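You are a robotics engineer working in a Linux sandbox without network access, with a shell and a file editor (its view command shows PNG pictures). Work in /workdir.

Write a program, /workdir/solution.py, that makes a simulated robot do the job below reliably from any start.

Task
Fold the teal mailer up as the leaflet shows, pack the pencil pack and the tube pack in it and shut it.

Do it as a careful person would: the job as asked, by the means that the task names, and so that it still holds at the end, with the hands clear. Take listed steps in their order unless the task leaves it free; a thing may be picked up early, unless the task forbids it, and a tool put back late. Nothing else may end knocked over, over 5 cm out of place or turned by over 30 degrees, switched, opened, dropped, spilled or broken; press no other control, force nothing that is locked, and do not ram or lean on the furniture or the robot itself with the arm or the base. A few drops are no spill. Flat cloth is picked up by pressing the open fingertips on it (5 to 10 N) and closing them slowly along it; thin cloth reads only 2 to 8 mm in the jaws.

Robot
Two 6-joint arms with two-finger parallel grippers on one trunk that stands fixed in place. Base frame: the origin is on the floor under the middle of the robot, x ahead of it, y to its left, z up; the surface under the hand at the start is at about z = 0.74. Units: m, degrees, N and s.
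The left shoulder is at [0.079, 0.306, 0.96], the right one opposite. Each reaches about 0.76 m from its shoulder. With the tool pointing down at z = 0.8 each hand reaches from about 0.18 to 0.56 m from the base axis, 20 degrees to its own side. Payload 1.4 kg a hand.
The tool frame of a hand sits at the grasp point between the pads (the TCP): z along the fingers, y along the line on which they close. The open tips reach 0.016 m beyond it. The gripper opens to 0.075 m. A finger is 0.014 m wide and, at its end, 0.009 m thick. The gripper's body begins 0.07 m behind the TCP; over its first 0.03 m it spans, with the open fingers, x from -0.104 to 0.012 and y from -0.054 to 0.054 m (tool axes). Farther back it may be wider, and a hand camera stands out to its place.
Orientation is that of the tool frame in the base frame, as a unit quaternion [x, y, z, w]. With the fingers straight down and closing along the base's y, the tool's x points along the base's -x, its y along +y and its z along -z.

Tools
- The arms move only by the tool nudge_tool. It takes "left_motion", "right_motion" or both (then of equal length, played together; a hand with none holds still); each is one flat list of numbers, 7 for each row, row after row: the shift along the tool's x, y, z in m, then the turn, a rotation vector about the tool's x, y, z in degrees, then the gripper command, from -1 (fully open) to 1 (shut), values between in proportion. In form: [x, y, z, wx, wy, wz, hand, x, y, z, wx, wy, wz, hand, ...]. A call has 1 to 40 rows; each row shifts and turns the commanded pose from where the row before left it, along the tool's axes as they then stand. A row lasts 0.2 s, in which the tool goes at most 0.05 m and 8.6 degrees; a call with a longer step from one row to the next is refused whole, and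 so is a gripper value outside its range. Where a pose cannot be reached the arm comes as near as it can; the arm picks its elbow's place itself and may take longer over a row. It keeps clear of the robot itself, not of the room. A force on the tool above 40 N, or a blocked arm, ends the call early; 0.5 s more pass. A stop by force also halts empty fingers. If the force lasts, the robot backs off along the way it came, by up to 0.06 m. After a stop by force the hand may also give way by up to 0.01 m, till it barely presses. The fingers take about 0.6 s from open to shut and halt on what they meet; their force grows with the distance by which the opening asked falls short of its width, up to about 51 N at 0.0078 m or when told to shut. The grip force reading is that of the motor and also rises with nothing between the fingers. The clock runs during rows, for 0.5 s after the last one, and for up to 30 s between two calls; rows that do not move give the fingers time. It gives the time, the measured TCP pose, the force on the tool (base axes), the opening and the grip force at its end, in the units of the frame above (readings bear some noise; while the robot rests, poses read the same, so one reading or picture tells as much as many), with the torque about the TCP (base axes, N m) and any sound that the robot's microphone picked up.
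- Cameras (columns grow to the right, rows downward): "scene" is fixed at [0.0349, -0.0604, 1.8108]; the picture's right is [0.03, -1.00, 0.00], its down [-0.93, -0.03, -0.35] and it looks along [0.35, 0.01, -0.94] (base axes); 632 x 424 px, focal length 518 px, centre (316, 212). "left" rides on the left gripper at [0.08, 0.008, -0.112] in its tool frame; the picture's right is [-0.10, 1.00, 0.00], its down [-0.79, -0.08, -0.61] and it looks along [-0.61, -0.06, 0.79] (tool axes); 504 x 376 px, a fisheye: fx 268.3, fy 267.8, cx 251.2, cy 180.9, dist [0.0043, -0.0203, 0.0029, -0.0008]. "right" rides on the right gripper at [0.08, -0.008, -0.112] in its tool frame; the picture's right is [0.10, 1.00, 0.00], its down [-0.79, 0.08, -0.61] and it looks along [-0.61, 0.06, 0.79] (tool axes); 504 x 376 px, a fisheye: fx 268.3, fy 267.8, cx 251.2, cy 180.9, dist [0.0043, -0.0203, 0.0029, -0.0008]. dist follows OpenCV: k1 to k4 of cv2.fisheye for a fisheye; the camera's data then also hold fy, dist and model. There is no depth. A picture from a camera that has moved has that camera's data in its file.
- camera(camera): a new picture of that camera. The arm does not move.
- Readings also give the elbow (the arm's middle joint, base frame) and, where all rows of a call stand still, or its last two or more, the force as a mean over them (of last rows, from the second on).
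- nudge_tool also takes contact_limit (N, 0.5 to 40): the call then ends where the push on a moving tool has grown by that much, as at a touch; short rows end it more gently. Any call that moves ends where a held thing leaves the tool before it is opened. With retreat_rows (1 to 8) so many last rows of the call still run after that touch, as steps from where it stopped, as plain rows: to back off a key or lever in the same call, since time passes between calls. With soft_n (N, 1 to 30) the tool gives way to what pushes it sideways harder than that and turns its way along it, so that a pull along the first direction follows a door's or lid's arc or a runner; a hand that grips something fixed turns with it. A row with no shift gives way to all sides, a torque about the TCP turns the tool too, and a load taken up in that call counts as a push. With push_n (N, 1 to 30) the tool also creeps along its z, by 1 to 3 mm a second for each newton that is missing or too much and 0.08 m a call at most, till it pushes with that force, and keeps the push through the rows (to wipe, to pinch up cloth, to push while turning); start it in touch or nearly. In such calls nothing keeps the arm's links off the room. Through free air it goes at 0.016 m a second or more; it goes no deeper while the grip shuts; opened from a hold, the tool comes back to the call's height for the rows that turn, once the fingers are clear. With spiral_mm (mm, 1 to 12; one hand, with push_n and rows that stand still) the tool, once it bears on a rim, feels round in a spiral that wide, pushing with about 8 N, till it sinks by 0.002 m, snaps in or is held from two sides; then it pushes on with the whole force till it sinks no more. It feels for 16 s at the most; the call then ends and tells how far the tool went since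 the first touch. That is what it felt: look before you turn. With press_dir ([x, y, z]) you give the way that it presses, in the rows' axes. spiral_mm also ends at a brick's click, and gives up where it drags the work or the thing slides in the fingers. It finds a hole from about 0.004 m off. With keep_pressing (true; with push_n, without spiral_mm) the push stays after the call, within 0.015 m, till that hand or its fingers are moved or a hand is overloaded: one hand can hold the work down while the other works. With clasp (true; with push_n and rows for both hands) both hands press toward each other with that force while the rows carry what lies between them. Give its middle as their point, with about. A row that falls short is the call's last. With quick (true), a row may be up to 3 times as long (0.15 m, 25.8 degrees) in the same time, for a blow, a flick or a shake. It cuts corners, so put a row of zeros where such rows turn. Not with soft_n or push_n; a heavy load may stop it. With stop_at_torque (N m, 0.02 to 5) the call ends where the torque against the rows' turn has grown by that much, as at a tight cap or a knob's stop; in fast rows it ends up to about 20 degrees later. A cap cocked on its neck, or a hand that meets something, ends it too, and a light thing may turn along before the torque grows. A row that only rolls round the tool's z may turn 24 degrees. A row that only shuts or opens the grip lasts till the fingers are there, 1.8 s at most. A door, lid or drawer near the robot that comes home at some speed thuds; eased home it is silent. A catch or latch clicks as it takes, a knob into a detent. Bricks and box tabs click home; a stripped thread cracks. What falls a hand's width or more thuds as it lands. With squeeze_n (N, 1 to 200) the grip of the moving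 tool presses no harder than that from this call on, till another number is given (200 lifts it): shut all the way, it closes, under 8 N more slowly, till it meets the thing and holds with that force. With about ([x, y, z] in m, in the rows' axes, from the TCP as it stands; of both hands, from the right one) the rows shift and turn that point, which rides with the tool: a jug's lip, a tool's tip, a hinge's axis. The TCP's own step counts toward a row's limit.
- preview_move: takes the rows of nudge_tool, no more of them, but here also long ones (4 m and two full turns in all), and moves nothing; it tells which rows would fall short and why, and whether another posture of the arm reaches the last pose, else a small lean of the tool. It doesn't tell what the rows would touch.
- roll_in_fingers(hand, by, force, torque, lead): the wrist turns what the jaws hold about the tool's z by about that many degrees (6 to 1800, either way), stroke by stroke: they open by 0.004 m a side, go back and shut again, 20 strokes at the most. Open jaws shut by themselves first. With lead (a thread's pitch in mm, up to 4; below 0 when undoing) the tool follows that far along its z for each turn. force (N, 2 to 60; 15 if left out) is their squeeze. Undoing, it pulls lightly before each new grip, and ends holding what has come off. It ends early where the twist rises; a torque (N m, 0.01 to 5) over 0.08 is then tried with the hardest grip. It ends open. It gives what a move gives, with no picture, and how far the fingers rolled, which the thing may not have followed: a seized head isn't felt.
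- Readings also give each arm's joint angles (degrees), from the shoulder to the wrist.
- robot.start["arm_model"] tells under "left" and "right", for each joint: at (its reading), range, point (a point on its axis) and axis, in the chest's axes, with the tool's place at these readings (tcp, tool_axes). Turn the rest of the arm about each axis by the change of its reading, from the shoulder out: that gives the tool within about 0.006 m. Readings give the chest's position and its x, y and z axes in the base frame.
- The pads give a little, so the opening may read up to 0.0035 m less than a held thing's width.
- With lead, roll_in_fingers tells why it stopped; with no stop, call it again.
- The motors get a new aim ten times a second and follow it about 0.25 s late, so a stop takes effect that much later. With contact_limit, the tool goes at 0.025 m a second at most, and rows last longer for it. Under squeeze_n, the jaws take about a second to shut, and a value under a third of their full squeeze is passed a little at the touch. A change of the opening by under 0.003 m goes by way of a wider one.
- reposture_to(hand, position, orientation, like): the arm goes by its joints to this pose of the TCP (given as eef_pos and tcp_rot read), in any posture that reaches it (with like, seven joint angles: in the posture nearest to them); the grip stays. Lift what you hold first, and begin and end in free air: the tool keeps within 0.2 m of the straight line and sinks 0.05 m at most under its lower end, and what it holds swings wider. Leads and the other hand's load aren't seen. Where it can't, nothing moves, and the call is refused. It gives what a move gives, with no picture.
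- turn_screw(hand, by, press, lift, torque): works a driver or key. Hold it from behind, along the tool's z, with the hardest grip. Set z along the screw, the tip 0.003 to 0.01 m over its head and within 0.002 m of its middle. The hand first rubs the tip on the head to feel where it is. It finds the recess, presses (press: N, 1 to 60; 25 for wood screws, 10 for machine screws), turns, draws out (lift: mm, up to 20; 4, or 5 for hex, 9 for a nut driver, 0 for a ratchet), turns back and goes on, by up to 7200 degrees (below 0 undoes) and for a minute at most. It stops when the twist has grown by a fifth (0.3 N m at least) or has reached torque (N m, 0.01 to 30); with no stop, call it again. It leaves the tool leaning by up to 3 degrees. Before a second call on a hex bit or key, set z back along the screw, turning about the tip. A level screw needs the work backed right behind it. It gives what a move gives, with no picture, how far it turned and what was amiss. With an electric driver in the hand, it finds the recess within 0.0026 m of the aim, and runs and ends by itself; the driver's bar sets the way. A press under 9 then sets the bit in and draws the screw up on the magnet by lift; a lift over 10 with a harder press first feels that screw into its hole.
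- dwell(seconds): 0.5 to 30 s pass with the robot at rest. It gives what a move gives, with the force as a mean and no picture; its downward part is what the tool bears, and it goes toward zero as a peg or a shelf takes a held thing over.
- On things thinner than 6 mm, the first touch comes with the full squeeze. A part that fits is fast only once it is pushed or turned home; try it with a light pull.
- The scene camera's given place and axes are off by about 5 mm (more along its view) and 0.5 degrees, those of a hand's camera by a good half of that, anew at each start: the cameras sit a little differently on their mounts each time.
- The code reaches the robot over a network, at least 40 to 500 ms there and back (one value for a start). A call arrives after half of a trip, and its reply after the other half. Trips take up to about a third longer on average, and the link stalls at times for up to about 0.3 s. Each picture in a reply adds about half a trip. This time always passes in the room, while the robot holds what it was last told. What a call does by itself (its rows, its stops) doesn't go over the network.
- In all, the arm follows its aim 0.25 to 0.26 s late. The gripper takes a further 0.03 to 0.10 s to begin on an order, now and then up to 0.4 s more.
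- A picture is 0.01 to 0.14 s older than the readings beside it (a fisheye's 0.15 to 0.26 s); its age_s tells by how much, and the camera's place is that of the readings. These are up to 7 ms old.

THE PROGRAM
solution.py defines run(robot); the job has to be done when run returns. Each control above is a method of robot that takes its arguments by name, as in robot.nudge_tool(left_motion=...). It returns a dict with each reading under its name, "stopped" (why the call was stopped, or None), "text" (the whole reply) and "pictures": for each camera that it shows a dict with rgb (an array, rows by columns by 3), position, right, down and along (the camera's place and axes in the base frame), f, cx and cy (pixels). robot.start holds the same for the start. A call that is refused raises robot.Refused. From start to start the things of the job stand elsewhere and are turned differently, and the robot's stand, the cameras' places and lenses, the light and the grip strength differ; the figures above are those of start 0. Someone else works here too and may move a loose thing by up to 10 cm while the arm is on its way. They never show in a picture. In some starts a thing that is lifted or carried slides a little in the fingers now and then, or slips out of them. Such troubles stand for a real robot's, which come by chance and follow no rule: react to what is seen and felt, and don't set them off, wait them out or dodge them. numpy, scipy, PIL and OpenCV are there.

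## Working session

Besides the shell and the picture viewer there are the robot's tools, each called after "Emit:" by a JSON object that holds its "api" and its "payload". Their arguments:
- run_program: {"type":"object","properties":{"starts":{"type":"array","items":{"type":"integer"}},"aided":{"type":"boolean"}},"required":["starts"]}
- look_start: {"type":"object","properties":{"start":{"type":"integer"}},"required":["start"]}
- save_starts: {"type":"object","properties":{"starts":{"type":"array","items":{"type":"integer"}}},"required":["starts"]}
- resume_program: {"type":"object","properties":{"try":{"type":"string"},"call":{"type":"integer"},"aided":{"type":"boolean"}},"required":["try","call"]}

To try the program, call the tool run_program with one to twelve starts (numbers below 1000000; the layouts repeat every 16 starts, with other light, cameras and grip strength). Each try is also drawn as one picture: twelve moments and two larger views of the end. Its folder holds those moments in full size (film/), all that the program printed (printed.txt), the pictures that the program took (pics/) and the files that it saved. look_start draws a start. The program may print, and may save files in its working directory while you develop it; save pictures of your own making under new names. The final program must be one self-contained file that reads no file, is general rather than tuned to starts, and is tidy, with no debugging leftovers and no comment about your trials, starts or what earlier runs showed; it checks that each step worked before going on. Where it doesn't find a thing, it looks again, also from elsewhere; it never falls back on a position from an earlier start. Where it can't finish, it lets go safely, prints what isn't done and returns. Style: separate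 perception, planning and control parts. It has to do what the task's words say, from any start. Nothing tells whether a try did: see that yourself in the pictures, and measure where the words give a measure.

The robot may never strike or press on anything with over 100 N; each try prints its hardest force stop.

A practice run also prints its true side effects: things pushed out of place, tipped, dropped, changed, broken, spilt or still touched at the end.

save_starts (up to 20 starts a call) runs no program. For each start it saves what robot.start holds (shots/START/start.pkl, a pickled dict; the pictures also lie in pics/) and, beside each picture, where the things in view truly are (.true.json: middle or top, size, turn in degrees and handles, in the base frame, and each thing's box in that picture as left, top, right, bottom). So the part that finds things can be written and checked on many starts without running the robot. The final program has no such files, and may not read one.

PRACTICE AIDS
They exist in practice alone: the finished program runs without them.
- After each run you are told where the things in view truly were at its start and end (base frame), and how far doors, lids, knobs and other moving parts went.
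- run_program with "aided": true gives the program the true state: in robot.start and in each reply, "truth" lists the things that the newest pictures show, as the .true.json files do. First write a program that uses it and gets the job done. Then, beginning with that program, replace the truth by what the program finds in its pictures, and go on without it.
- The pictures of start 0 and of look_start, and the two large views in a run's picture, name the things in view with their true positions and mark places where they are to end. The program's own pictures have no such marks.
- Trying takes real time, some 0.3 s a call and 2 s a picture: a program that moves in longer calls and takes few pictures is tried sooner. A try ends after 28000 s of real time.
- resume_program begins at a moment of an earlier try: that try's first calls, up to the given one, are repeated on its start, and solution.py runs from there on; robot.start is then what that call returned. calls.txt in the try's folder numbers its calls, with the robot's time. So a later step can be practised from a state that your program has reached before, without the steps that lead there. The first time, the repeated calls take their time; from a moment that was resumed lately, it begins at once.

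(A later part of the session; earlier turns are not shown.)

```bash
cd /workdir; cat src/d_skills.py
```

```text
from c_control import *


class Flaps:
    """Pinching up, clamping and bending the flaps of the blank, and carrying it by them."""

    def __init__(self, rig):
        self.rig = rig

    def pinch(self, handle):
        """One finger holds the flap's root down while the other tips its edge up."""
        rig, hand, arm = self.rig, handle.hand, self.rig.arms[handle.hand]
        M = rig.approach(hand, lambda M: [handle.pinching(M, handle.root, w) for w in (60, 22)], squeeze_n=200)
        rig.move(hand, handle.pinching(M, handle.root, 10), shift=0.004)
        x = handle.root - 0.7 * (handle.where(M, arm.pose, handle.HEEL)[0] - handle.root)
        rig.move(hand, handle.pinching(M, x, 3, press=1), shift=0.002)
        rig.move(hand, handle.pinching(M, handle.where(M, arm.pose, handle.HEEL)[0], 2, press=handle.PRESS))
        rig.expect(20, {handle.name: 15})
        x, w = handle.where(M, arm.pose, handle.HEEL)
        rig.move(hand, handle.pinching(M, x, w, 0, handle.PRESS, handle.HEEL + 2.5, handle.length - 5), hold=4, squeeze_n=12)
        heel = -(arm.width / 2 + FINGER) / MM
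        x, w = handle.where(M, arm.pose, heel)
        rig.move(hand, handle.pinching(M, x, w, 0.15, handle.PRESS, heel, handle.length - 6), degrees=0.7)
        heel = -(arm.width / 2 + FINGER) / MM
        x, w = handle.where(M, arm.pose, heel)
        rig.move(hand, [handle.pinching(M, x, w, t, handle.PRESS, heel, handle.length - 6) for t in np.arange(2, 7) / 6], degrees=4.5)
        heel = -(arm.width / 2 + FINGER) / MM
        x, w = handle.where(M, arm.pose, heel)
        rig.move(hand, handle.pinching(M, x, w, 1, handle.PRESS / 2, heel), hold=2, squeeze_n=200)
        rig.move(hand, [handle.pinching(M, x, w, t, 0, heel) for w, t in ((3, 1), (25, 0.85), (70, 0.1))], shift=0.02)
        rig.belief.disturb(3 * MM, 2)

    def clamp(self, handle, standing, depth=DEPTH):
        """Close the jaws on a lifted flap; gives the angle at which they hold it."""
        rig, hand = self.rig, handle.hand

        def entry(M):
            return handle.entry(M, max(rig.belief.angle(handle.name), 20), depth, standing)

        ways = entry(rig.approach(hand, lambda M: entry(M)["near"], squeeze_n=200))
        need(rig.belief.angle(handle.name) > (28 if standing else 13), f"the {handle.name} flap lies too low to be clamped")
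        rig.expect(20, {handle.name: 45})
        rig.move(hand, ways["astride"], shift=0.012 if standing else 0.008)
        rig.move(hand, ways["close"], 0.006, 4, 1)
        self.check_clamp(handle)
        return 88 if standing else 62

    def check_clamp(self, handle):
        need(0.7 * MM < self.rig.arms[handle.hand].width < 5.5 * MM, f"the {handle.name} flap is not in the jaws")

    def bend(self, handle, M, start, end, depth=DEPTH):
        angles = np.linspace(start, end, int(abs(end - start) / 8) + 2)[1:]
        self.rig.move(handle.hand, [handle.held(M, a, depth, press=1 + 3 * (a > 125)) for a in angles], degrees=7)

    def carry(self, handle, path, angle, depth=DEPTH):
        self.rig.belief.expect_place(path[len(path) // 2], 0.06, 25)
        self.rig.move(handle.hand, [handle.held(M, angle, depth, up=2) for M in path], 0.03, 7)
        self.check_clamp(handle)
        self.rig.belief.expect_place(path[-1], 7 * MM, 3.5)

    def release(self, handle, M, angle, rest, depth=DEPTH):
        """Ease the flap back toward its rest as far as the arm can follow, and let it go."""
        rig, hand = self.rig, handle.hand
        eased = next((a for a in np.arange(max(rest + 8, 45), angle, 5)
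                      if least_comfort(hand, [handle.held(M, a, d) for d in (depth, -30)]) > 8), angle)
        self.bend(handle, M, angle, eased, depth)
        rig.move(hand, handle.held(M, eased, depth, 30), hold=2)
        rig.move(hand, next((way for way in (handle.held(M, eased, d, 30) for d in (-30, -15)) if comfort(hand, way) > 3),
                            handle.held(M, eased, -5, 30)), shift=0.02)
        rig.expect(8, {handle.name: rest})
        rig.belief.disturb((eased - rest) * 0.3 * MM, 2)

    def hop(self, hop):
        rig, handle = self.rig, hop.handle
        if hop.pinch:
            self.pinch(hop.pinch)
            if hop.pinch.hand != handle.hand:
                rig.retire(hop.pinch.hand)
        before = rig.belief.angle(handle.name) * (not hop.pinch)
        angle = self.clamp(handle, hop.standing)
        M, shape = rig.M, apply(inverse(rig.M), rig.belief.points())
        if hop.angle != angle:
            self.bend(handle, M, angle, hop.angle)
        path = slide(M, hop.path[-1], shape, rig.room)
        self.carry(handle, path, hop.angle)
        self.release(handle, path[-1], hop.angle, max(before, rest_angle(hop.angle)))

    def crease_front(self, stations):
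        """Bend the front wall far over, so that it stays up, and bring the blank to the next station."""
        rig, side = self.rig, stations.side
        handle, depth = Handle("front", HAND_AT[side], -side, -30 * side), 15
        angle = self.clamp(handle, True, depth)
        M = rig.M
        rig.expect(20, {"front": 70})
        self.bend(handle, M, angle, 154, depth)
        self.bend(handle, M, 154, 88, depth)
        path = slide(M, stations.back, apply(inverse(M), rig.belief.points()), rig.room)
        self.carry(handle, path, 88, depth)
        self.release(handle, path[-1], 88, 78, depth)
        rig.expect(3, {"front ear+": -2, "front ear-": -2})

    def crease_back(self, side):
        """With the floor held down, pull the back wall up by the tuck and push it far over by the lid."""
        rig, hand, holder = self.rig, HAND_AT[side], HAND_AT[-side]
        if rig.belief.angle("tuck") < 18:
            margin, handle = Porter(rig.belief, rig.room).pinch("tuck", rig.M)
            need(margin > 2, "the tuck flap is out of reach")
            self.pinch(handle)
        M = rig.approach(holder, lambda M: [floor_hold(M, side, up) for up in (90, 40)])
        rig.move(holder, floor_hold(M, side, 2, 1), shift=0.008)
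        rig.move(holder, floor_hold(M, side, 0, 20))
        rig.expect(8, {"front": min(rig.belief.angle("front"), 70)})
        self.clamp(Handle("tuck", hand, side, 0, -10), False)
        handle = Handle("back", hand, side, 0, -10)
        ways = back_wall_ways(rig.M, handle)
        rig.expect(25, {"back": 45, "lid": -15, "tuck": 20})
        rig.move(hand, ways["pull"] + ways["lower"])
        self.check_clamp(handle)
        rig.move(hand, ways["open"], hold=2)
        rig.move(hand, ways["slide"], shift=0.015)
        rig.move(hand, ways["clamp"], hold=3)
        self.check_clamp(handle)
        rig.expect(20, {"back ear+": -25, "back ear-": -25})
        rig.move(hand, ways["fold"], shift=0.015)
        for way in ways["crease"]:
            rig.move(hand, way, hold=1)
        rig.move(hand, ways["stand"], shift=0.015)
        rig.move(hand, ways["free"], hold=2)
        rig.move_together({hand: ways["leave"], holder: [floor_hold(M, side, up) for up in (0, 30, 100)]}, shift=0.02)
        rig.expect(6, {"back": 86, "lid": -42, "tuck": 11})
        rig.expect(12, {"back ear+": -40, "back ear-": -40})
        rig.belief.disturb(4 * MM, 2)


class Sides:
    """Turning the ears in and rolling the side walls over them."""

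    def __init__(self, rig):
        self.rig = rig

    def hold_front(self, side, u, w, lean, press):
        rig, hand = self.rig, HAND_AT[side]
        M = rig.approach(hand, lambda M: [front_hold(M, side, u, 85, lean, 35, rig.belief.angle("front"))], squeeze_n=200)
        rig.move(hand, [front_hold(M, side, u, 45, lean, 35, rig.belief.angle("front")), front_hold(M, side, u, w, lean, 35)], shift=0.015)
        rig.move(hand, front_hold(M, side, u, w, lean), hold=3)
        need(0.7 * MM < rig.arms[hand].width < 5.5 * MM, "the front wall is not in the jaws")
        rig.move(hand, front_hold(M, side, u, w, lean, press=press))
        rig.expect(3, {"front": 89})
        rig.belief.disturb(3 * MM, 2)

    def hold_wall(self, side):
        rig, hand = self.rig, HAND_AT[side]
        M = rig.approach(hand, lambda M: [wall_hold(M, side, 30, 65)], squeeze_n=200)
        rig.move(hand, wall_hold(M, side, 30), shift=0.015)
        self.stay_on_wall(side)

    def stay_on_wall(self, side):
        rig, hand = self.rig, HAND_AT[side]
        rig.move(hand, wall_hold(rig.M, side, 7), hold=3, squeeze_n=200)
        rig.move(hand, wall_hold(rig.M, side, 7, press=10))

    def turn_ear(self, side, wall):
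        rig, hand, name = self.rig, HAND_AT[side], wall + " ear" + TAG[side]
        for attempt in range(4):
            M = rig.approach(hand, lambda M: ear_ways(M, side, wall)["above"])
            if rig.belief.angle(name) > (80 if attempt < 2 else 70):
                return
            ways = ear_ways(M, side, wall)
            rig.expect(35, {name: 65})
            for part, shift in (("behind", 0.015), ("hook", 0.012), ("sweep", 0.010), ("leave", 0.015)):
                rig.move(hand, ways[part], shift)
            rig.expect(5, {n: rig.belief.angle(n) for n in ("back", "lid")})
        raise Setback(f"the {name} does not stay turned in")

    def stand_back_wall(self, side):
        """Take the back ear and set its wall square."""
        rig, hand = self.rig, HAND_AT[side]
        M = rig.approach(hand, lambda M: [ear_grip(M, side, rig.belief.angle("back"), 34, 45)])
        wall = rig.belief.angle("back")
        rig.move(hand, [ear_grip(M, side, wall, 34), ear_grip(M, side, wall, 0)], shift=0.012, hold=2)
        rig.move(hand, ear_grip(M, side, 93, 0, press=3), degrees=3)
        rig.move(hand, [ear_grip(M, side, 90, 0), ear_grip(M, side, 90, 30)], hold=2)
        rig.move(hand, ear_grip(M, side, 90, 30, 45), shift=0.02)
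        rig.expect(3, {"back": 87})

    def roll_wall(self, side):
        """The holder tips the box so that a fingertip gets under the side flap, which is then rolled over the ears."""
        rig, hand, holder = self.rig, HAND_AT[side], HAND_AT[-side]
        creases = [name + TAG[side] for name in ("outer", "top", "inner")]
        M = rig.approach(hand, lambda M: [side_tip(M, side, 240, 60)])
        hold, curl = inverse(M) @ rig.arms[holder].way.T, rig.belief.angle(creases[2])
        rig.move(hand, side_tip(M, side, 228, 14), shift=0.015)
        rig.move(holder, [Way(M @ hold), Way(tilted(M, side, 9) @ hold)], degrees=3)
        rig.move(hand, [side_tip(M, side, 196, 15), side_tip(M, side, 190, 22)], shift=0.012)
        rig.move(holder, [Way(M @ hold), Way(M @ hold, force=-10 * UP)], degrees=3)
        rig.expect(30, dict.fromkeys(creases, 45))
        ways = [side_way(M, side, key, curl) for key in SIDE_KEYS]
        rig.move(hand, ways[:5], 0.012, 4)
        rig.move(hand, ways[5:-2], 0.012, 4)
        rig.move(hand, Way(ways[-2].T, 0), 0.012, 4, 5, squeeze_n=22)
        rig.move(hand, Way(ways[-1].T, 0, -3 * UP), degrees=3, hold=3, squeeze_n=8)
        need(6 * MM < rig.arms[hand].width < 13 * MM, "the side wall is not doubled up in the jaws")
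        rig.expect(1.5, {creases[0]: 90})
        rig.expect(4, {creases[1]: 76, creases[2]: 103})
        rig.expect(2, {wall + " ear" + TAG[side]: 90 for wall in ("front", "back")})
        rig.belief.disturb(3 * MM, 2)

    def press_ridge(self, side):
        """Press on a side wall till its tab clicks into the floor; tells whether it did."""
        rig, hand, clicks = self.rig, HAND_AT[side], self.rig.clicks
        M = rig.approach(hand, lambda M: [ridge_way(M, side, 105)])
        rig.move(hand, ridge_way(M, side, 66), shift=0.015)
        for press in (6, 13, 19):
            rig.move(hand, ridge_way(M, side, 62, press))
            if rig.clicks > clicks:
                break
        rig.move(hand, [ridge_way(M, side, 64), ridge_way(M, side, 105)], shift=0.015)
        return rig.clicks > clicks


class Packs:
    """Picking the packs up and setting them down."""

    def __init__(self, rig):
        self.rig = rig

    def spot(self, pack, hand, expected, radius=0.16):
        """A pack's pose from a hand's camera, if it lies near the expected one."""
        rig = self.rig
        P, quality = find_pack(rig.sighting(rig.view(hand)), pack, rig.room, expected[2, 3], expected[:3, 3], radius)
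        return P @ pose(R=turn(UP, 180 * (apart(P, expected)[1] > 90))) if quality > 0.55 else None

    def take(self, pack, P, plan, opening):
        """Lift a pack lying at P as planned; the plan is made again if a close look finds it elsewhere."""
        rig = self.rig
        for _ in range(3):
            transfer = plan(P)
            need(transfer, f"the {pack.name} cannot be gripped where it lies")
            hand, arm = transfer.hand, rig.arms[transfer.hand]
            rig.retire(OTHER[hand])
            rig.go(hand, Way(shifted(P @ transfer.pick, UP * 0.075), OPEN), squeeze_n=200)
            expected, P = P, self.spot(pack, hand, P)
            rig.room.packs.pop(pack, None)
            if P is None:
                rig.room.empty.setdefault(pack, []).append(expected[:3, 3])
                raise Setback(f"the {pack.name} is no longer there")
            if apart(P, expected)[0] < 0.025 and apart(P, expected)[1] < 10:
                break
        else:
            raise Setback(f"the {pack.name} does not keep still")
        pick = P @ transfer.pick
        rig.move(hand, [Way(shifted(pick, UP * 0.04), opening), Way(shifted(pick, -UP * 0.006), force=-3 * UP)], shift=0.012)
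        pick = shifted(pick, UP * np.clip(arm.pose[2, 3] - pick[2, 3] + 0.006, -0.008, 0.004))
        rig.move(hand, [Way(pick), Way(pick), Way(pick, 0)], hold=6, squeeze_n=30)
        self.check_grip(pack, hand)
        rig.move(hand, Way(shifted(pick, UP * 0.075)), shift=0.02)
        return transfer

    def put(self, pack, transfer, place):
        """Set the held pack down with the hand at this pose; gives the pack's pose."""
        rig, hand, arm = self.rig, transfer.hand, self.rig.arms[transfer.hand]
        self.check_grip(pack, hand)
        rig.move(hand, [Way(shifted(place, UP * up)) for up in (0.06, 0.012)] + [Way(place, force=-3 * UP)], shift=0.012)
        self.check_grip(pack, hand)
        here, slack = arm.pose, pack.size[1] + 0.009
        rig.move(hand, [Way(here)] + [Way(here, slack) for _ in range(4)] + [Way(shifted(here, UP * 0.065)), Way(shifted(here, UP * 0.085), OPEN)],
                 shift=0.02, squeeze_n=200)
        Q = here @ inverse(transfer.grip)
        return pose([*Q[:2, 3], (place @ inverse(transfer.grip))[2, 3]], turn(UP, yaw_of(Q)))

    def set_aside(self, pack, P, plan):
        transfer = self.take(pack, P, plan, 0.07)
        self.rig.move(transfer.hand, self.rig.route(transfer.hand, Way(shifted(transfer.place, UP * 0.075))), shift=0.03)
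        self.rig.room.packs[pack] = self.put(pack, transfer, transfer.place)

    def stow(self, pack, P, plan, opening):
        """Move a pack into the mailer, which is looked at again from just above, and see where it has come to lie."""
        rig, room = self.rig, self.rig.room
        transfer = self.take(pack, P, plan, opening)
        place = inverse(rig.M) @ transfer.place

        def above(M):
            room.packs[pack] = M @ shifted(place, UP * 0.085) @ inverse(transfer.grip)
            return [Way(M @ shifted(place, UP * 0.085))]

        try:
            M = rig.approach(transfer.hand, above, but=pack, shift=0.03)
        finally:
            del room.packs[pack]
        expected = self.put(pack, transfer, M @ place)
        seen = self.spot(pack, transfer.hand, expected, 0.09)
        room.packed[pack] = inverse(M) @ (expected if seen is None else seen)

    def check_grip(self, pack, hand):
        need(abs(self.rig.arms[hand].width - pack.size[1] + 2 * MM) < 6 * MM, f"the {pack.name} is not in the jaws")


class Lid:
    """Standing the lid up, turning its wings and tuck flap in, and lowering it."""

    def __init__(self, rig):
        self.rig = rig

    def stand(self):
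        rig = self.rig

        def ways(M):
            return raise_lid_ways(M, rig.belief.angle("back") + rig.belief.angle("lid"))

        way = ways(rig.approach("right", lambda M: [backed(ways(M)["astride"][0], 0.11)], squeeze_n=200))
        rig.expect(20, {"lid": -25})
        rig.move("right", way["astride"], shift=0.015)
        rig.move("right", way["raise"], 0.010, 5)
        rig.move("right", way["clamp"], hold=3)
        need(0.7 * MM < rig.arms["right"].width < 5.5 * MM, "the lid is not in the jaws")
        rig.move("right", way["hold"])
        rig.expect(3, {"back": 90, "lid": -1})
        rig.expect(6, {"tuck": 6})

    def turn_wing(self, wing):
        rig, hand = self.rig, wing.hand
        ways = wing.ways(rig.approach(hand, lambda M: wing.ways(M)["above"]))
        rig.expect(35, {wing.name: 60})
        rig.move(hand, ways["behind"], shift=0.02)
        rig.move(hand, ways["turn"], shift=0.008)
        rig.move(hand, ways["roll"], shift=0.008)
        rig.move(hand, ways["clamp"], shift=0.008, hold=3)
        need(2.6 * MM < rig.arms[hand].width < 8 * MM, f"the {hand} wing is not folded against the lid")
        rig.move(hand, ways["hold"])
        rig.expect(2, {wing.name: 172})
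        rig.belief.disturb(3 * MM, 2)

    def leave_wing(self, wing):
        self.rig.move(wing.hand, wing.ways(self.rig.M)["leave"], shift=0.012)
        self.rig.expect(10, {wing.name: 96})

    def lower(self):
        """The left hand turns the lid while the right one keeps the tuck flap bent, till it is inside the front wall."""
        rig = self.rig
        M = rig.approach("right", lambda M: [backed(tuck_way(M, 0, -15, 4), 0, 0.035)])
        rig.expect(35, {"tuck": 50})
        rig.move("right", tuck_way(M, 0, -15, 4), shift=0.02)
        rig.move("right", [tuck_way(M, 0, *key) for key in TUCK_KEYS], shift=0.008)
        rig.expect(35, {"lid": 30})
        for keys in STEER_KEYS:
            rig.move_together(dict(zip(HANDS, map(list, zip(*(steer_ways(M, *key) for key in keys))))), shift=0.02)

        def clamp(opening=0, p=LEFT_WING.clamp, force=(0, 0, 0)):
            return LEFT_WING.on_lid(M, p, 71, opening, force)

        rig.move_together({"left": clamp(force=(0, 0, 2)), "right": [tuck_way(M, 71, 100, -22, 28, 0), tuck_way(M, 71, 100, -22, 22, 0, 12),
                                                                   at(M, (0, -64, 120), aim(35, -15, 0))]}, shift=0.012)
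        rig.move("right", [lid_top(M, -30, 112), lid_top(M, -32, 93, 2)], shift=0.008)
        rig.move("left", [clamp(8), clamp(8), clamp(12, (75, 68, 0)), clamp(12, (125, 95, -4))], shift=0.01)
        rig.expect(10, {LEFT_WING.name: 100})
        self.press_down(M)

    def press_down(self, M):
        rig = self.rig
        rig.move("right", [lid_top(M, -34, 80, 3), lid_top(M, -36, 65, 5)], shift=0.006)
        rig.move("right", lid_top(M, -36, 62, 7), shift=0.003)
        rig.move("right", [lid_top(M, -36, w) for w in (66, 80, 130)], shift=0.008)
        rig.expect(20, {"lid": 80})
        rig.expect(8, {"tuck": 88})
        rig.belief.disturb(8 * MM, 5)
```

```bash
cd /workdir; cat src/b3_strokes.py src/b2_planning.py
```

```text
from b2_planning import *


def perch(hand, x=0.30, y=0.27, z=0.99, roll=25):
    """Open jaws high over the table, the camera looking ahead and inward."""
    return Way(pose([x, y * SIDE[hand], z], aim(0, 0, 180 - roll * SIDE[hand])), OPEN)


PERCHES = [(), (0.40, 0.16, 0.95, 0), (0.42, 0.40, 0.95, -10), (0.27, 0.16, 0.97, 60)]


def aim(lean_u, lean_v, roll):
    """A hand that points down, leans toward +u and +v, and has its camera at the azimuth roll."""
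    return exp_rot(np.radians([-lean_v, lean_u, 0])) @ frame(-UP, np.array([cosd(roll), sind(roll), 0]))


def at(M, p, R, side=1, opening=0, force=(0, 0, 0), point=(0, 0, TIP)):
    """The way that puts a point of the tool at p in the frame M, mirrored in u for side -1; p and opening in mm."""
    flip, handed = np.array([side, 1, 1]), np.array([1, side, 1])
    point = np.array(point) * handed
    R = flip[:, None] * R * handed
    T = pose(np.array(p) * MM * flip - R @ point, R)
    return Way(M @ T, opening * MM, M[:3, :3] @ (np.array(force) * flip), point)


def backed(way, back, up=0.0):
    """The way drawn back along the fingers and raised."""
    return Way(shifted(way.T, UP * up - way.T[:3, 2] * back), way.opening)


def ray(degrees):
    return np.array([cosd(degrees), sind(degrees)])


def tip_corners(R):
    """The corners of the shut fingertips from their middle, in mm."""
    return np.array([[x, y, 0] for x in (-7, 7) for y in (-8, 8)]) @ R.T


def rest_angle(peak):
    """Where a crease springs back to from this angle."""
    return max(0.6 * (peak - 14), 0.0)


class Handle:
    """A place on a flap's free edge and how a hand is turned to it. x runs outward from the crease, in mm."""

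    PRESS, HEEL, STANDING = 26, -45.5, 36

    def __init__(self, name, hand, sense, along, pitch=0):
        panel = PANELS[INDEX[name]]
        out = np.cross(UP, panel.axis)
        self.name, self.hand, self.sense, self.along, self.pitch = name, hand, sense, along, pitch
        self.length = ((panel.outline - panel.hinge) @ out).max() / MM
        self.frame = pose(panel.hinge + panel.axis * along * MM, np.column_stack([out, -panel.axis, UP]))
        self.root, self.lift = self.length - 77, 48 if name == "tuck" else 40

    def way(self, M, x, w, lean, offset=0, opening=0, force=(0, 0), pitched=1.0):
        """The fingertips' middle, or a point offset outward from it, at x and w; the hand leans outward."""
        R = aim(lean, 0, -90 * self.sense) @ turn(EY, self.pitch * pitched)
        return at(M @ self.frame, (x, 0, w), R, 1, opening, (force[0], 0, force[1]), (0, -self.sense * offset * MM, TIP))

    def where(self, M, T, offset):
        return apply(inverse(M @ self.frame) @ T, [0, -self.sense * offset * MM, TIP])[::2] / MM

    def held(self, M, angle, depth, opening=0, up=0, press=0):
        x, w = (self.length - depth) * ray(angle)
        return self.way(M, x, w + 1.5 + up, 90 - angle, 0, opening, (0, -press))

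    def pinching(self, M, x, w, lift=0.0, press=0, heel=HEEL, opening=75):
        """The inner finger's heel on the flap's root; the hand tips inward about it by this share of the lift."""
        return self.way(M, x, w, 3.5 - lift * (self.lift + 3.5), heel, opening, (0, -press), lift ** 2)

    def pinch_ways(self, M):
        """The extremes of a pinch: one finger presses beside the crease while the other lifts the edge."""
        return [self.pinching(M, self.root, 60)] + [self.pinching(M, self.root, 0, lift, self.PRESS) for lift in (1, 0, 0.5, 0.75)]

    def entry(self, M, angle, depth, standing):
        """The ways by which the jaws close on a standing flap from above, or on a low one from beyond its edge."""
        x, w = self.length * ray(angle)
        if standing:
            w = min(self.length - depth, w - 13)
            x = (x + w * cosd(angle) / sind(angle)) / 2
            return {"near": [self.way(M, x, w + 50, 2, 0, 40)], "astride": [self.way(M, x, w, 2, 0, 40)],
                    "close": [self.way(M, x, w, 2, 0, opening) for opening in (20, 10, 0, 0, 0)] + [self.held(M, 88, depth)]}
        x, w = x + 8.3 - 0.62 * depth, max(w - 6.9 - 0.79 * depth, 5)
        return {"near": [self.way(M, x + 30, w + up, 38, 26, 36) for up in (50, 10)],
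                "astride": [self.way(M, x + out, w, 38, 26, 36) for out in (25, 0)],
                "close": [self.way(M, x, w + 1, 38, 12, 8)] + [self.way(M, x - 2, w + 7, 38, 8) for _ in range(3)] + [self.held(M, 62, depth)]}


def back_wall_ways(M, handle):
    """With the tuck clamped: pull back wall and lid up taut; then, clamped on the lid, fold the wall over and back."""
    def chain(wall, lid, tuck, beyond, opening=0, pull=0):
        x, w = 58 * ray(wall) + 99.5 * ray(lid) + beyond * ray(tuck)
        return handle.way(M, x, w + 1.5, 90 - tuck, 0, opening, pull * ray(lid))

    def deep(wall, push, opening=0, beyond=-24):
        lid = 44 + (wall - 42) * 0.22
        return chain(wall, lid, lid, beyond, opening, -push)

    return {"pull": [chain(t, t, max(57, t), 33, pull=4) for t in (5, 15, 30, 45, 60, 70, 80)],
            "lower": [chain(t, t, max(48, t), 33, pull=2) for t in (65, 52, 42)],
            "open": [chain(42, 44, 46, 33, 40)], "slide": [deep(42, 0, 40)], "clamp": [deep(42, 0)],
            "fold": [deep(*key) for key in ((55, 0), (70, 0), (85, 0), (100, 0), (115, 2), (130, 4), (142, 5), (150, 8))],
            "crease": [deep(*key) for key in ((158, 12), (165, 16), (170, 22))],
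            "stand": [deep(*key) for key in ((160, 10), (145, 4), (130, 0), (115, 0), (100, 0), (92, 0))],
            "free": [deep(92, 0, 70)], "leave": [deep(92, 0, 70, 70)]}


def floor_hold(M, side, up=0, press=0):
    return at(M, (20, -20, 3 + up), aim(0, -28, 0), side, 0, (0, 0, -press), (0, FINGER, TIP))


def front_hold(M, side, u, w, lean, opening=0, wall=90, press=0):
    return at(M, (u, -51.5 - 50 * cosd(wall), w), aim(lean, 0, 0), side, opening, (0, 0, -press))


# Fingertip u, v, w; the hand's leans and roll; the ear's angle where it is being pushed.
EAR_KEYS = {
    "back": [(160, 104, 60, 55, 0, -86, None), (140, 104, 27, 60, 4, -84, None), (103, 102, 24, 61, 4, -82, None),
             (105, 72, 24, 60, 2, -86, -20), (116, 49, 23, 55, 0, -90, 20), (109, 30, 22, 50, -14, -100, 60),
             (89, 19, 21, 44, -24, -114, 100), (70, 23, 21, 44, -28, -124, 135), (59, 31, 21, 42, -28, -136, 162)],
    "front": [(126, -85, 70, 35, -16, -134, None), (117, -78, 20, 35, -14, -134, None),
              (119, -50, 20, 35, -14, -136, 20), (109, -29, 20, 35, -12, -144, 60),
              (89, -19, 20, 33, -5, -152, 100), (69, -23, 19, 35, 3, -154, 135), (58, -32, 19, 35, 10, -154, 162)]}


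def ear_ways(M, side, wall):
    """A shut fingertip gets behind an ear, sweeps it in well past square, and leaves."""
    keys, sense = EAR_KEYS[wall], 1 if wall == "back" else -1

    def way(key, push=True):
        force, a = np.zeros(3), key[6]
        if push and a is not None:
            along, across = np.array([cosd(a), -sense * sind(a), 0]), np.array([sind(a), sense * cosd(a), 0])
            force = (0.4 * max(a, 0) + 12) / 27 * (0.45 * along - across)
        return at(M, key[:3], aim(*key[3:6]), side, 0, force)

    behind = sum(key[6] is None for key in keys)
    leave = [keys[-2], keys[-3], (112, sense * 24, 24, *keys[-4][3:]), (125, sense * 10, 76, *keys[-4][3:])]
    return {"above": [way(keys[0])], "behind": [way(key) for key in keys[1:behind]],
            "hook": [way(key) for key in keys[behind:-4]], "sweep": [way(key) for key in keys[-4:]],
            "leave": [way(key, False) for key in leave]}


def ear_grip(M, side, wall, opening, up=0, press=0):
    """Jaws astride the back ear, with the back wall at this angle."""
    R = turn(EX, wall - 90)
    return at(M, R @ [0, -24, 40] + [85, 51.5, 1.5 + up], R @ aim(0, -25, -90), side, opening, (0, -press / 2, -press))


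# The three creases of a side flap; the fingertip's distance along the inner wall; lean; opening; push.
SIDE_KEYS = [(26, 14, 6, 38, 42, 0, 0.6), (45, 20, 9, 38, 40, 0, 0.8), (72, 25, 10, 37, 38, 20, 1), (90, 42, 15, 35, 35, 42, 1.5),
             (90, 72, 20, 32, 32, 50, 2), (90, 85, 37, 34, 18, 45, 2.5), (90, 88, 57, 38, 2, 36, 2.5), (90, 86, 71, 41, -8, 33, 2),
             (90, 80, 100, 42, -8, 15.5, 0), (90, 85, 95, 42, 0, 9.7, 0)]


def side_way(M, side, key, curl=0):
    """The inner finger on the inner wall, which may be curled up already; the other finger keeps outside the outer wall."""
    outer, top, inner, along, lean, opening, push = key
    inner = max(inner, min(curl, 45))
    normal = np.insert(ray(outer + top + inner - 90), 1, 0)
    u, w = [88, 1.5] + 58.3 * ray(outer) + 6.7 * ray(outer + top) + along * ray(outer + top + inner)
    R = turn(EY, lean) @ aim(0, -12, -90)
    corner = min((np.array([0, opening / 2 + y, 0]) for y in (0, 8)), key=lambda c: R @ c @ normal)
    return at(M, [u, -10, w] + 1.5 * normal - R @ corner, R, side, opening, -push * normal)


def side_tip(M, side, u, w):
    return at(M, (u, -10, w), turn(EY, 42) @ aim(0, -12, -90), side)


def tilted(M, side, degrees):
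    """The mailer raised on this side, about the other end of its floor."""
    edge, R = np.array([-side * HALF_LENGTH, 0, 0]), turn(EY, -side * degrees)
    return M @ pose(edge - R @ edge, R)


def wall_hold(M, side, opening, up=0, press=0):
    """Jaws astride a finished side wall."""
    return Way(shifted(side_way(M, side, SIDE_KEYS[-1]).T, UP * up * MM), opening * MM, -UP * press)


def ridge_way(M, side, w, press=0):
    return at(M, (81, 0, w), aim(15, -12, 0), side, 0, (0, 0, -press))


def lid_frame(back, lid):
    """From the lid's crease: u, along the lid, and toward its inner face."""
    return pose(np.array([0, *([51.5, 1.5] + 58 * ray(back))]) * MM, turn(EX, back + lid))


def raise_lid_ways(M, lid):
    """Open jaws slide over the lid's right edge, stand it up and clamp it."""
    def way(frame_, p, attitude, opening, rear=True, press=0):
        point = (0, -opening / 2 * MM * rear, TIP)
        return at(M, apply(frame_, np.array(p) * MM) / MM, aim(*attitude), 1, opening, (0, 0, -press), point)

    leaning, upright = lid_frame(89, lid - 89), lid_frame(89, 1)
    return {"astride": [way(leaning, (42, 72, -7), (60, 5, -42), 75, False)],
            "raise": [way(leaning, (52, 70, -12), (57, 4, -34), 70), way(lid_frame(89, -25), (52, 60, -5), (51, 2, -18), 60),
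                      way(upright, (50, 55, -2), (45, 0, 0), 40)],
            "clamp": [way(upright, (50, 55, 0), (45, 0, 0), 0)], "hold": [way(upright, (50, 55, 0), (45, 0, 0), 0, press=7)]}


class Wing:
    """How a hand rolls one of the lid's wings flat against the lid, and then holds the lid there."""

    def __init__(self, side, lean, roll, along, clamp):
        self.side, self.lean, self.roll, self.along, self.clamp = side, lean, roll, along, clamp
        self.name, self.hand = "wing" + TAG[side], HAND_AT[side]

    def on_lid(self, M, p, lid=0, opening=0, force=(0, 0, 0)):
        L = lid_frame(90, lid)
        return at(M, apply(L, np.array(p) * MM) / MM, turn(EX, lid) @ aim(self.lean, 0, self.roll), self.side, opening, L[:3, :3] @ force)

    def key(self, M, angle, radius=35, push=1, behind=13):
        """One finger on the wing's outer face; the other keeps behind the lid."""
        u, inward = 77 + radius * cosd(angle) + 1.5 * sind(angle), radius * sind(angle) - 1.5 * cosd(angle)
        pad = inward - 8 * np.clip((105 - angle) / 30, 0, 1)
        rear = min(pad, -behind)
        force = push * (angle > 0) * 1.7 * (0.4 * angle + 12) / radius * np.array([-sind(angle), 0, cosd(angle)])
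        return self.on_lid(M, (u + 7 * cosd(self.lean), self.along - 7 * sind(self.lean), (pad + rear) / 2), 0, pad - rear, force)

    def ways(self, M):
        return {"above": [backed(self.key(M, -20), 0.015, 0.04)], "behind": [self.key(M, -20)],
                "turn": [self.key(M, *key) for key in ((5, 34), (25, 36), (45, 39), (65, 39))],
                "roll": [self.key(M, angle) for angle in (85, 105, 125)],
                "clamp": [self.key(M, 140, 30, behind=10), self.on_lid(M, self.clamp)],
                "hold": [self.on_lid(M, self.clamp, force=(0, -2.5, 0))],
                "leave": [self.on_lid(M, self.clamp)] + [self.key(M, angle, push=0) for angle in (140, 120, 95, 75)]
                + [Way(shifted(self.key(M, 75).T, M[:3, :3] @ [self.side * 0.05, 0, 0.04]))]}


LEFT_WING, RIGHT_WING = Wing(-1, 62, 180, 62, (60, 60, 1.5)), Wing(1, 45, 0, 58, (52, 53, 1.5))


def tuck_way(M, lid, tuck, lean, radius=38, push=1, off=0):
    """A shut fingertip on the tuck's outer face; the lid's angle counts from upright."""
    R, normal = aim(42, lean, 0), np.array([0, *ray(lid + tuck)])
    p = np.array([0, *([51.5, 59.5] + 99.5 * ray(90 + lid) + radius * ray(90 + lid + tuck))])
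    force = -normal * push * (tuck > 0) * 2.7 * (0.4 * tuck + 12) / radius
    return at(M, p + normal * (1.5 + off - (tip_corners(R) @ normal).min()), R, 1, 0, force)


# The tuck flap's angle and the hand's lean; then, call by call, the lid's angle and the tuck flap's.
TUCK_KEYS = [(5, 4), (25, 4), (45, 3), (65, 0), (85, -3), (100, -6), (114, -8)]
STEER_KEYS = [[(lid, 114) for lid in range(5, 31, 5)], [(lid, 114) for lid in range(35, 56, 5)], [(60, 114), (64, 113)], [(68, 111), (71, 109)]]


def steer_ways(M, lid, tuck):
    """Both hands lower the lid: the left one turns it, the right one keeps the tuck bent in."""
    finger = tuck_way(M, lid, tuck, max(-8 - lid / 4, -22), 38 - lid / 8)
    clamp = LEFT_WING.on_lid(M, LEFT_WING.clamp, lid, force=(0, 0, (0.4 * lid + 12) / 20))
    clamp.force += -finger.force - 2 * UP
    return clamp, finger


def lid_top(M, v, w, press=0):
    return at(M, (0, v, w), aim(30, -10, 0), 1, 0, (0, 0, -press))
from b1_finding import *
# ======================================================================================
# Planning
# ======================================================================================

OPEN = 0.075
FINGER = 8 * MM
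STIFFNESS = np.array([80, 80, 80, 10, 10, 10.0])
STICTION = np.radians([0.28, 0.88, 0.53, 0.52, 0.42, 0.45])
SAG = np.radians([0, 0, -0.22, 0.08, -0.05, 0])


class Setback(Exception):
    """A step did not go as planned."""


class Way:
    """A true tool pose, the jaws' opening, and the force and torque to exert at a point of the tool."""

    def __init__(self, T, opening=None, force=(0, 0, 0), point=(0, 0, TIP), torque=(0, 0, 0)):
        self.T, self.opening = T, opening
        self.force, self.point, self.torque = (np.array(v, float) for v in (force, point, torque))

    def toward(self, other, t):
        def mix(a, b):
            return a * (1 - t) + b * t

        point = mix(self.point, other.point)
        R = between(self.T, other.T, t)[:3, :3]
        p = mix(apply(self.T, point), apply(other.T, point)) - R @ point
        return Way(pose(p, R), mix(self.opening, other.opening), mix(self.force, other.force), point,
                   mix(self.torque, other.torque))

    def wrench(self):
        return np.concatenate([self.force, np.cross(self.T[:3, :3] @ self.point, self.force) + self.torque])


BALLS = np.array([[0, 0, 9], [92, 0, -123], [-50, 0, -90], [-44, 0, -166]]) * MM


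def trunk_gap(T):
    """How far a hand keeps from the robot's own trunk and shoulders."""
    P = apply(T, BALLS)
    gaps = np.hypot(np.maximum(P[:, 0] - 0.153, 0), np.maximum(P[:, 2] - 0.86, 0)) - [0.025, 0.025, 0.07, 0.08]
    return min(gaps.min(), np.hypot(T[0, 3] - 0.06, abs(T[1, 3]) - 0.3) - 0.2)


def hand_gap(A, B):
    """How far two hands keep from each other."""
    radii = np.array([0.025, 0.025, 0.07, 0.07])
    return (np.linalg.norm(apply(A, BALLS)[:, None] - apply(B, BALLS), axis=2) - radii[:, None] - radii).min()


def comfort(hand, way, M=np.eye(4)):
    """The least margin of a way given in the frame M, in degrees to a joint's limit or millimetres to the trunk."""
    kinematics, T = KINEMATICS[hand], M @ way.T
    q = kinematics.solve(T)
    margin = -90.0 if q is None else min(kinematics.slack(q), trunk_gap(T) / MM)
    if margin > 0 and np.linalg.norm(way.force) > 4:
        q = q + kinematics.jacobian(q).T @ (way.wrench().reshape(2, 3) @ M[:3, :3].T).ravel() / STIFFNESS
        margin = min(margin, kinematics.slack(q + [0, 0, 0.1, 0, 0, 0]), trunk_gap(kinematics.forward(q)) / MM)
    return margin


def least_comfort(hand, ways, M=np.eye(4)):
    least = np.inf
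    for way in ways:
        least = min(least, comfort(hand, way, M))
        if least < 0:
            break
    return least


def cuboid(xs, ys, zs):
    return np.array([[x, y, z] for x in xs for y in ys for z in zs]) * MM


FINGER_SOLIDS = [cuboid((-7, 7), (0, 8), (-12, 16)), gripper_solids(0)[0] - [0, 0, 3 * MM]]
HAND_SOLIDS = [cuboid((-104, 12), (-54, 54), (-70, -100)), cuboid((-85, 0), (-40, 40), (-100, -200)),
               cuboid((0, 85), (-10, 10), (-105, -122)), cuboid((72, 114), (-24, 24), (-98, -145))]
FINGER_FACES, HAND_FACES = ([ConvexHull(solid).equations for solid in solids] for solids in (FINGER_SOLIDS, HAND_SOLIDS))


def thing_gap(T, opening, points):
    """How far a hand keeps from these points."""
    local = (points - T[:3, 3]) @ T[:3, :3]
    local = np.vstack([local[np.linalg.norm(local + [0, 0, 0.08], axis=1) < 0.22], [0, 0, 0.1]])
    folded = np.column_stack([local[:, 0], abs(local[:, 1]) - opening / 2, local[:, 2]])
    return min((X @ faces[:, :3].T + faces[:, 3]).max(1).min()
               for X, solids in ((folded, FINGER_FACES), (local, HAND_FACES)) for faces in solids)


def room_gap(T, opening, points):
    """How far a hand keeps from the table and from these points."""
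    finger = np.vstack(FINGER_SOLIDS) + [0, opening / 2, 0]
    corners = np.vstack(HAND_SOLIDS + [finger, finger * [1, -1, 1]])
    return min(thing_gap(T, opening, points), apply(T, corners)[:, 2].min() - TABLE)


def raised(hand, T, lift):
    """A reachable pose this much above T, leaning toward the shoulder as far as it must."""
    p = T[:3, 3] + UP * lift
    home = unit((KINEMATICS[hand].shoulder - p) * [1, 1, 0])
    tilt = np.cross(T[:3, 2], -UP)
    upright = exp_rot(unit(tilt) * np.arccos(np.clip(-T[2, 2], -1, 1))) @ T[:3, :3]
    easy = pose(p, turn(np.cross(UP, home), 35) @ upright)
    options = [between(pose(p, T[:3, :3]), easy, t) for t in np.linspace(0, 1, 7)]
    return next((S for S in options if comfort(hand, Way(S)) > 8), None)


def line(A, B):
    count = steps(A, B, 0.025, 8)
    return [between(A, B, (k + 1) / count) for k in range(count)]


def swing(hand, A, B):
    """Poses from A to B that turn each joint evenly and do not dip."""
    kinematics = KINEMATICS[hand]
    a, b = kinematics.solve(A), kinematics.solve(B)
    count = max(steps(A, B, 0.04, 8), int(np.degrees(abs(b - a).max()) / 8) + 1)
    poses = []
    for t in np.arange(1, count + 1) / count:
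        T = kinematics.forward(a + (b - a) * t)
        high = shifted(T, UP * max(A[2, 3] * (1 - t) + B[2, 3] * t - T[2, 3], 0))
        poses.append(high if kinematics.margin(high) > 3 else T)
    return poses


def route(hand, start, goal, points, other):
    """Ways through free air from start to goal, clear of the points and of the other hand's pose."""
    if KINEMATICS[hand].margin(goal.T) < 0:
        raise Setback(f"the {hand} hand cannot reach {np.round(goal.T[:3, 3], 3)}")

    def gap(T, opening):
        return min(room_gap(T, opening, points), hand_gap(T, other) + 0.02, trunk_gap(T) + 0.02)

    opening = max(start.opening, goal.opening)
    ends = [(way.T[:3, 3], gap(way.T, way.opening)) for way in (start, goal)]
    best = (-np.inf, None)
    for height in np.arange(0.74, 1.07, 0.04):
        A, B = (raised(hand, way.T, max(height - way.T[2, 3], 0)) if height > way.T[2, 3] else way.T for way in (start, goal))
        if A is None or B is None:
            continue
        ways = [Way(T, start.opening) for T in line(start.T, A)] + [Way(T, opening) for T in swing(hand, A, B)]
        ways += [Way(T, goal.opening) for T in line(B, goal.T)]
        slack = min(min(gap(way.T, way.opening) - min(0.03, *(g + 0.3 * np.linalg.norm(way.T[:3, 3] - p) for p, g in ends)),
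                        KINEMATICS[hand].margin(way.T)) for way in ways)
        if slack > best[0]:
            best = (slack, ways)
        if slack > -2 * MM:
            break
    if best[0] < -0.03:
        raise Setback(f"the {hand} hand finds no free way to {np.round(goal.T[:3, 3], 3)}")
    return best[1][:-1] + [goal]
```

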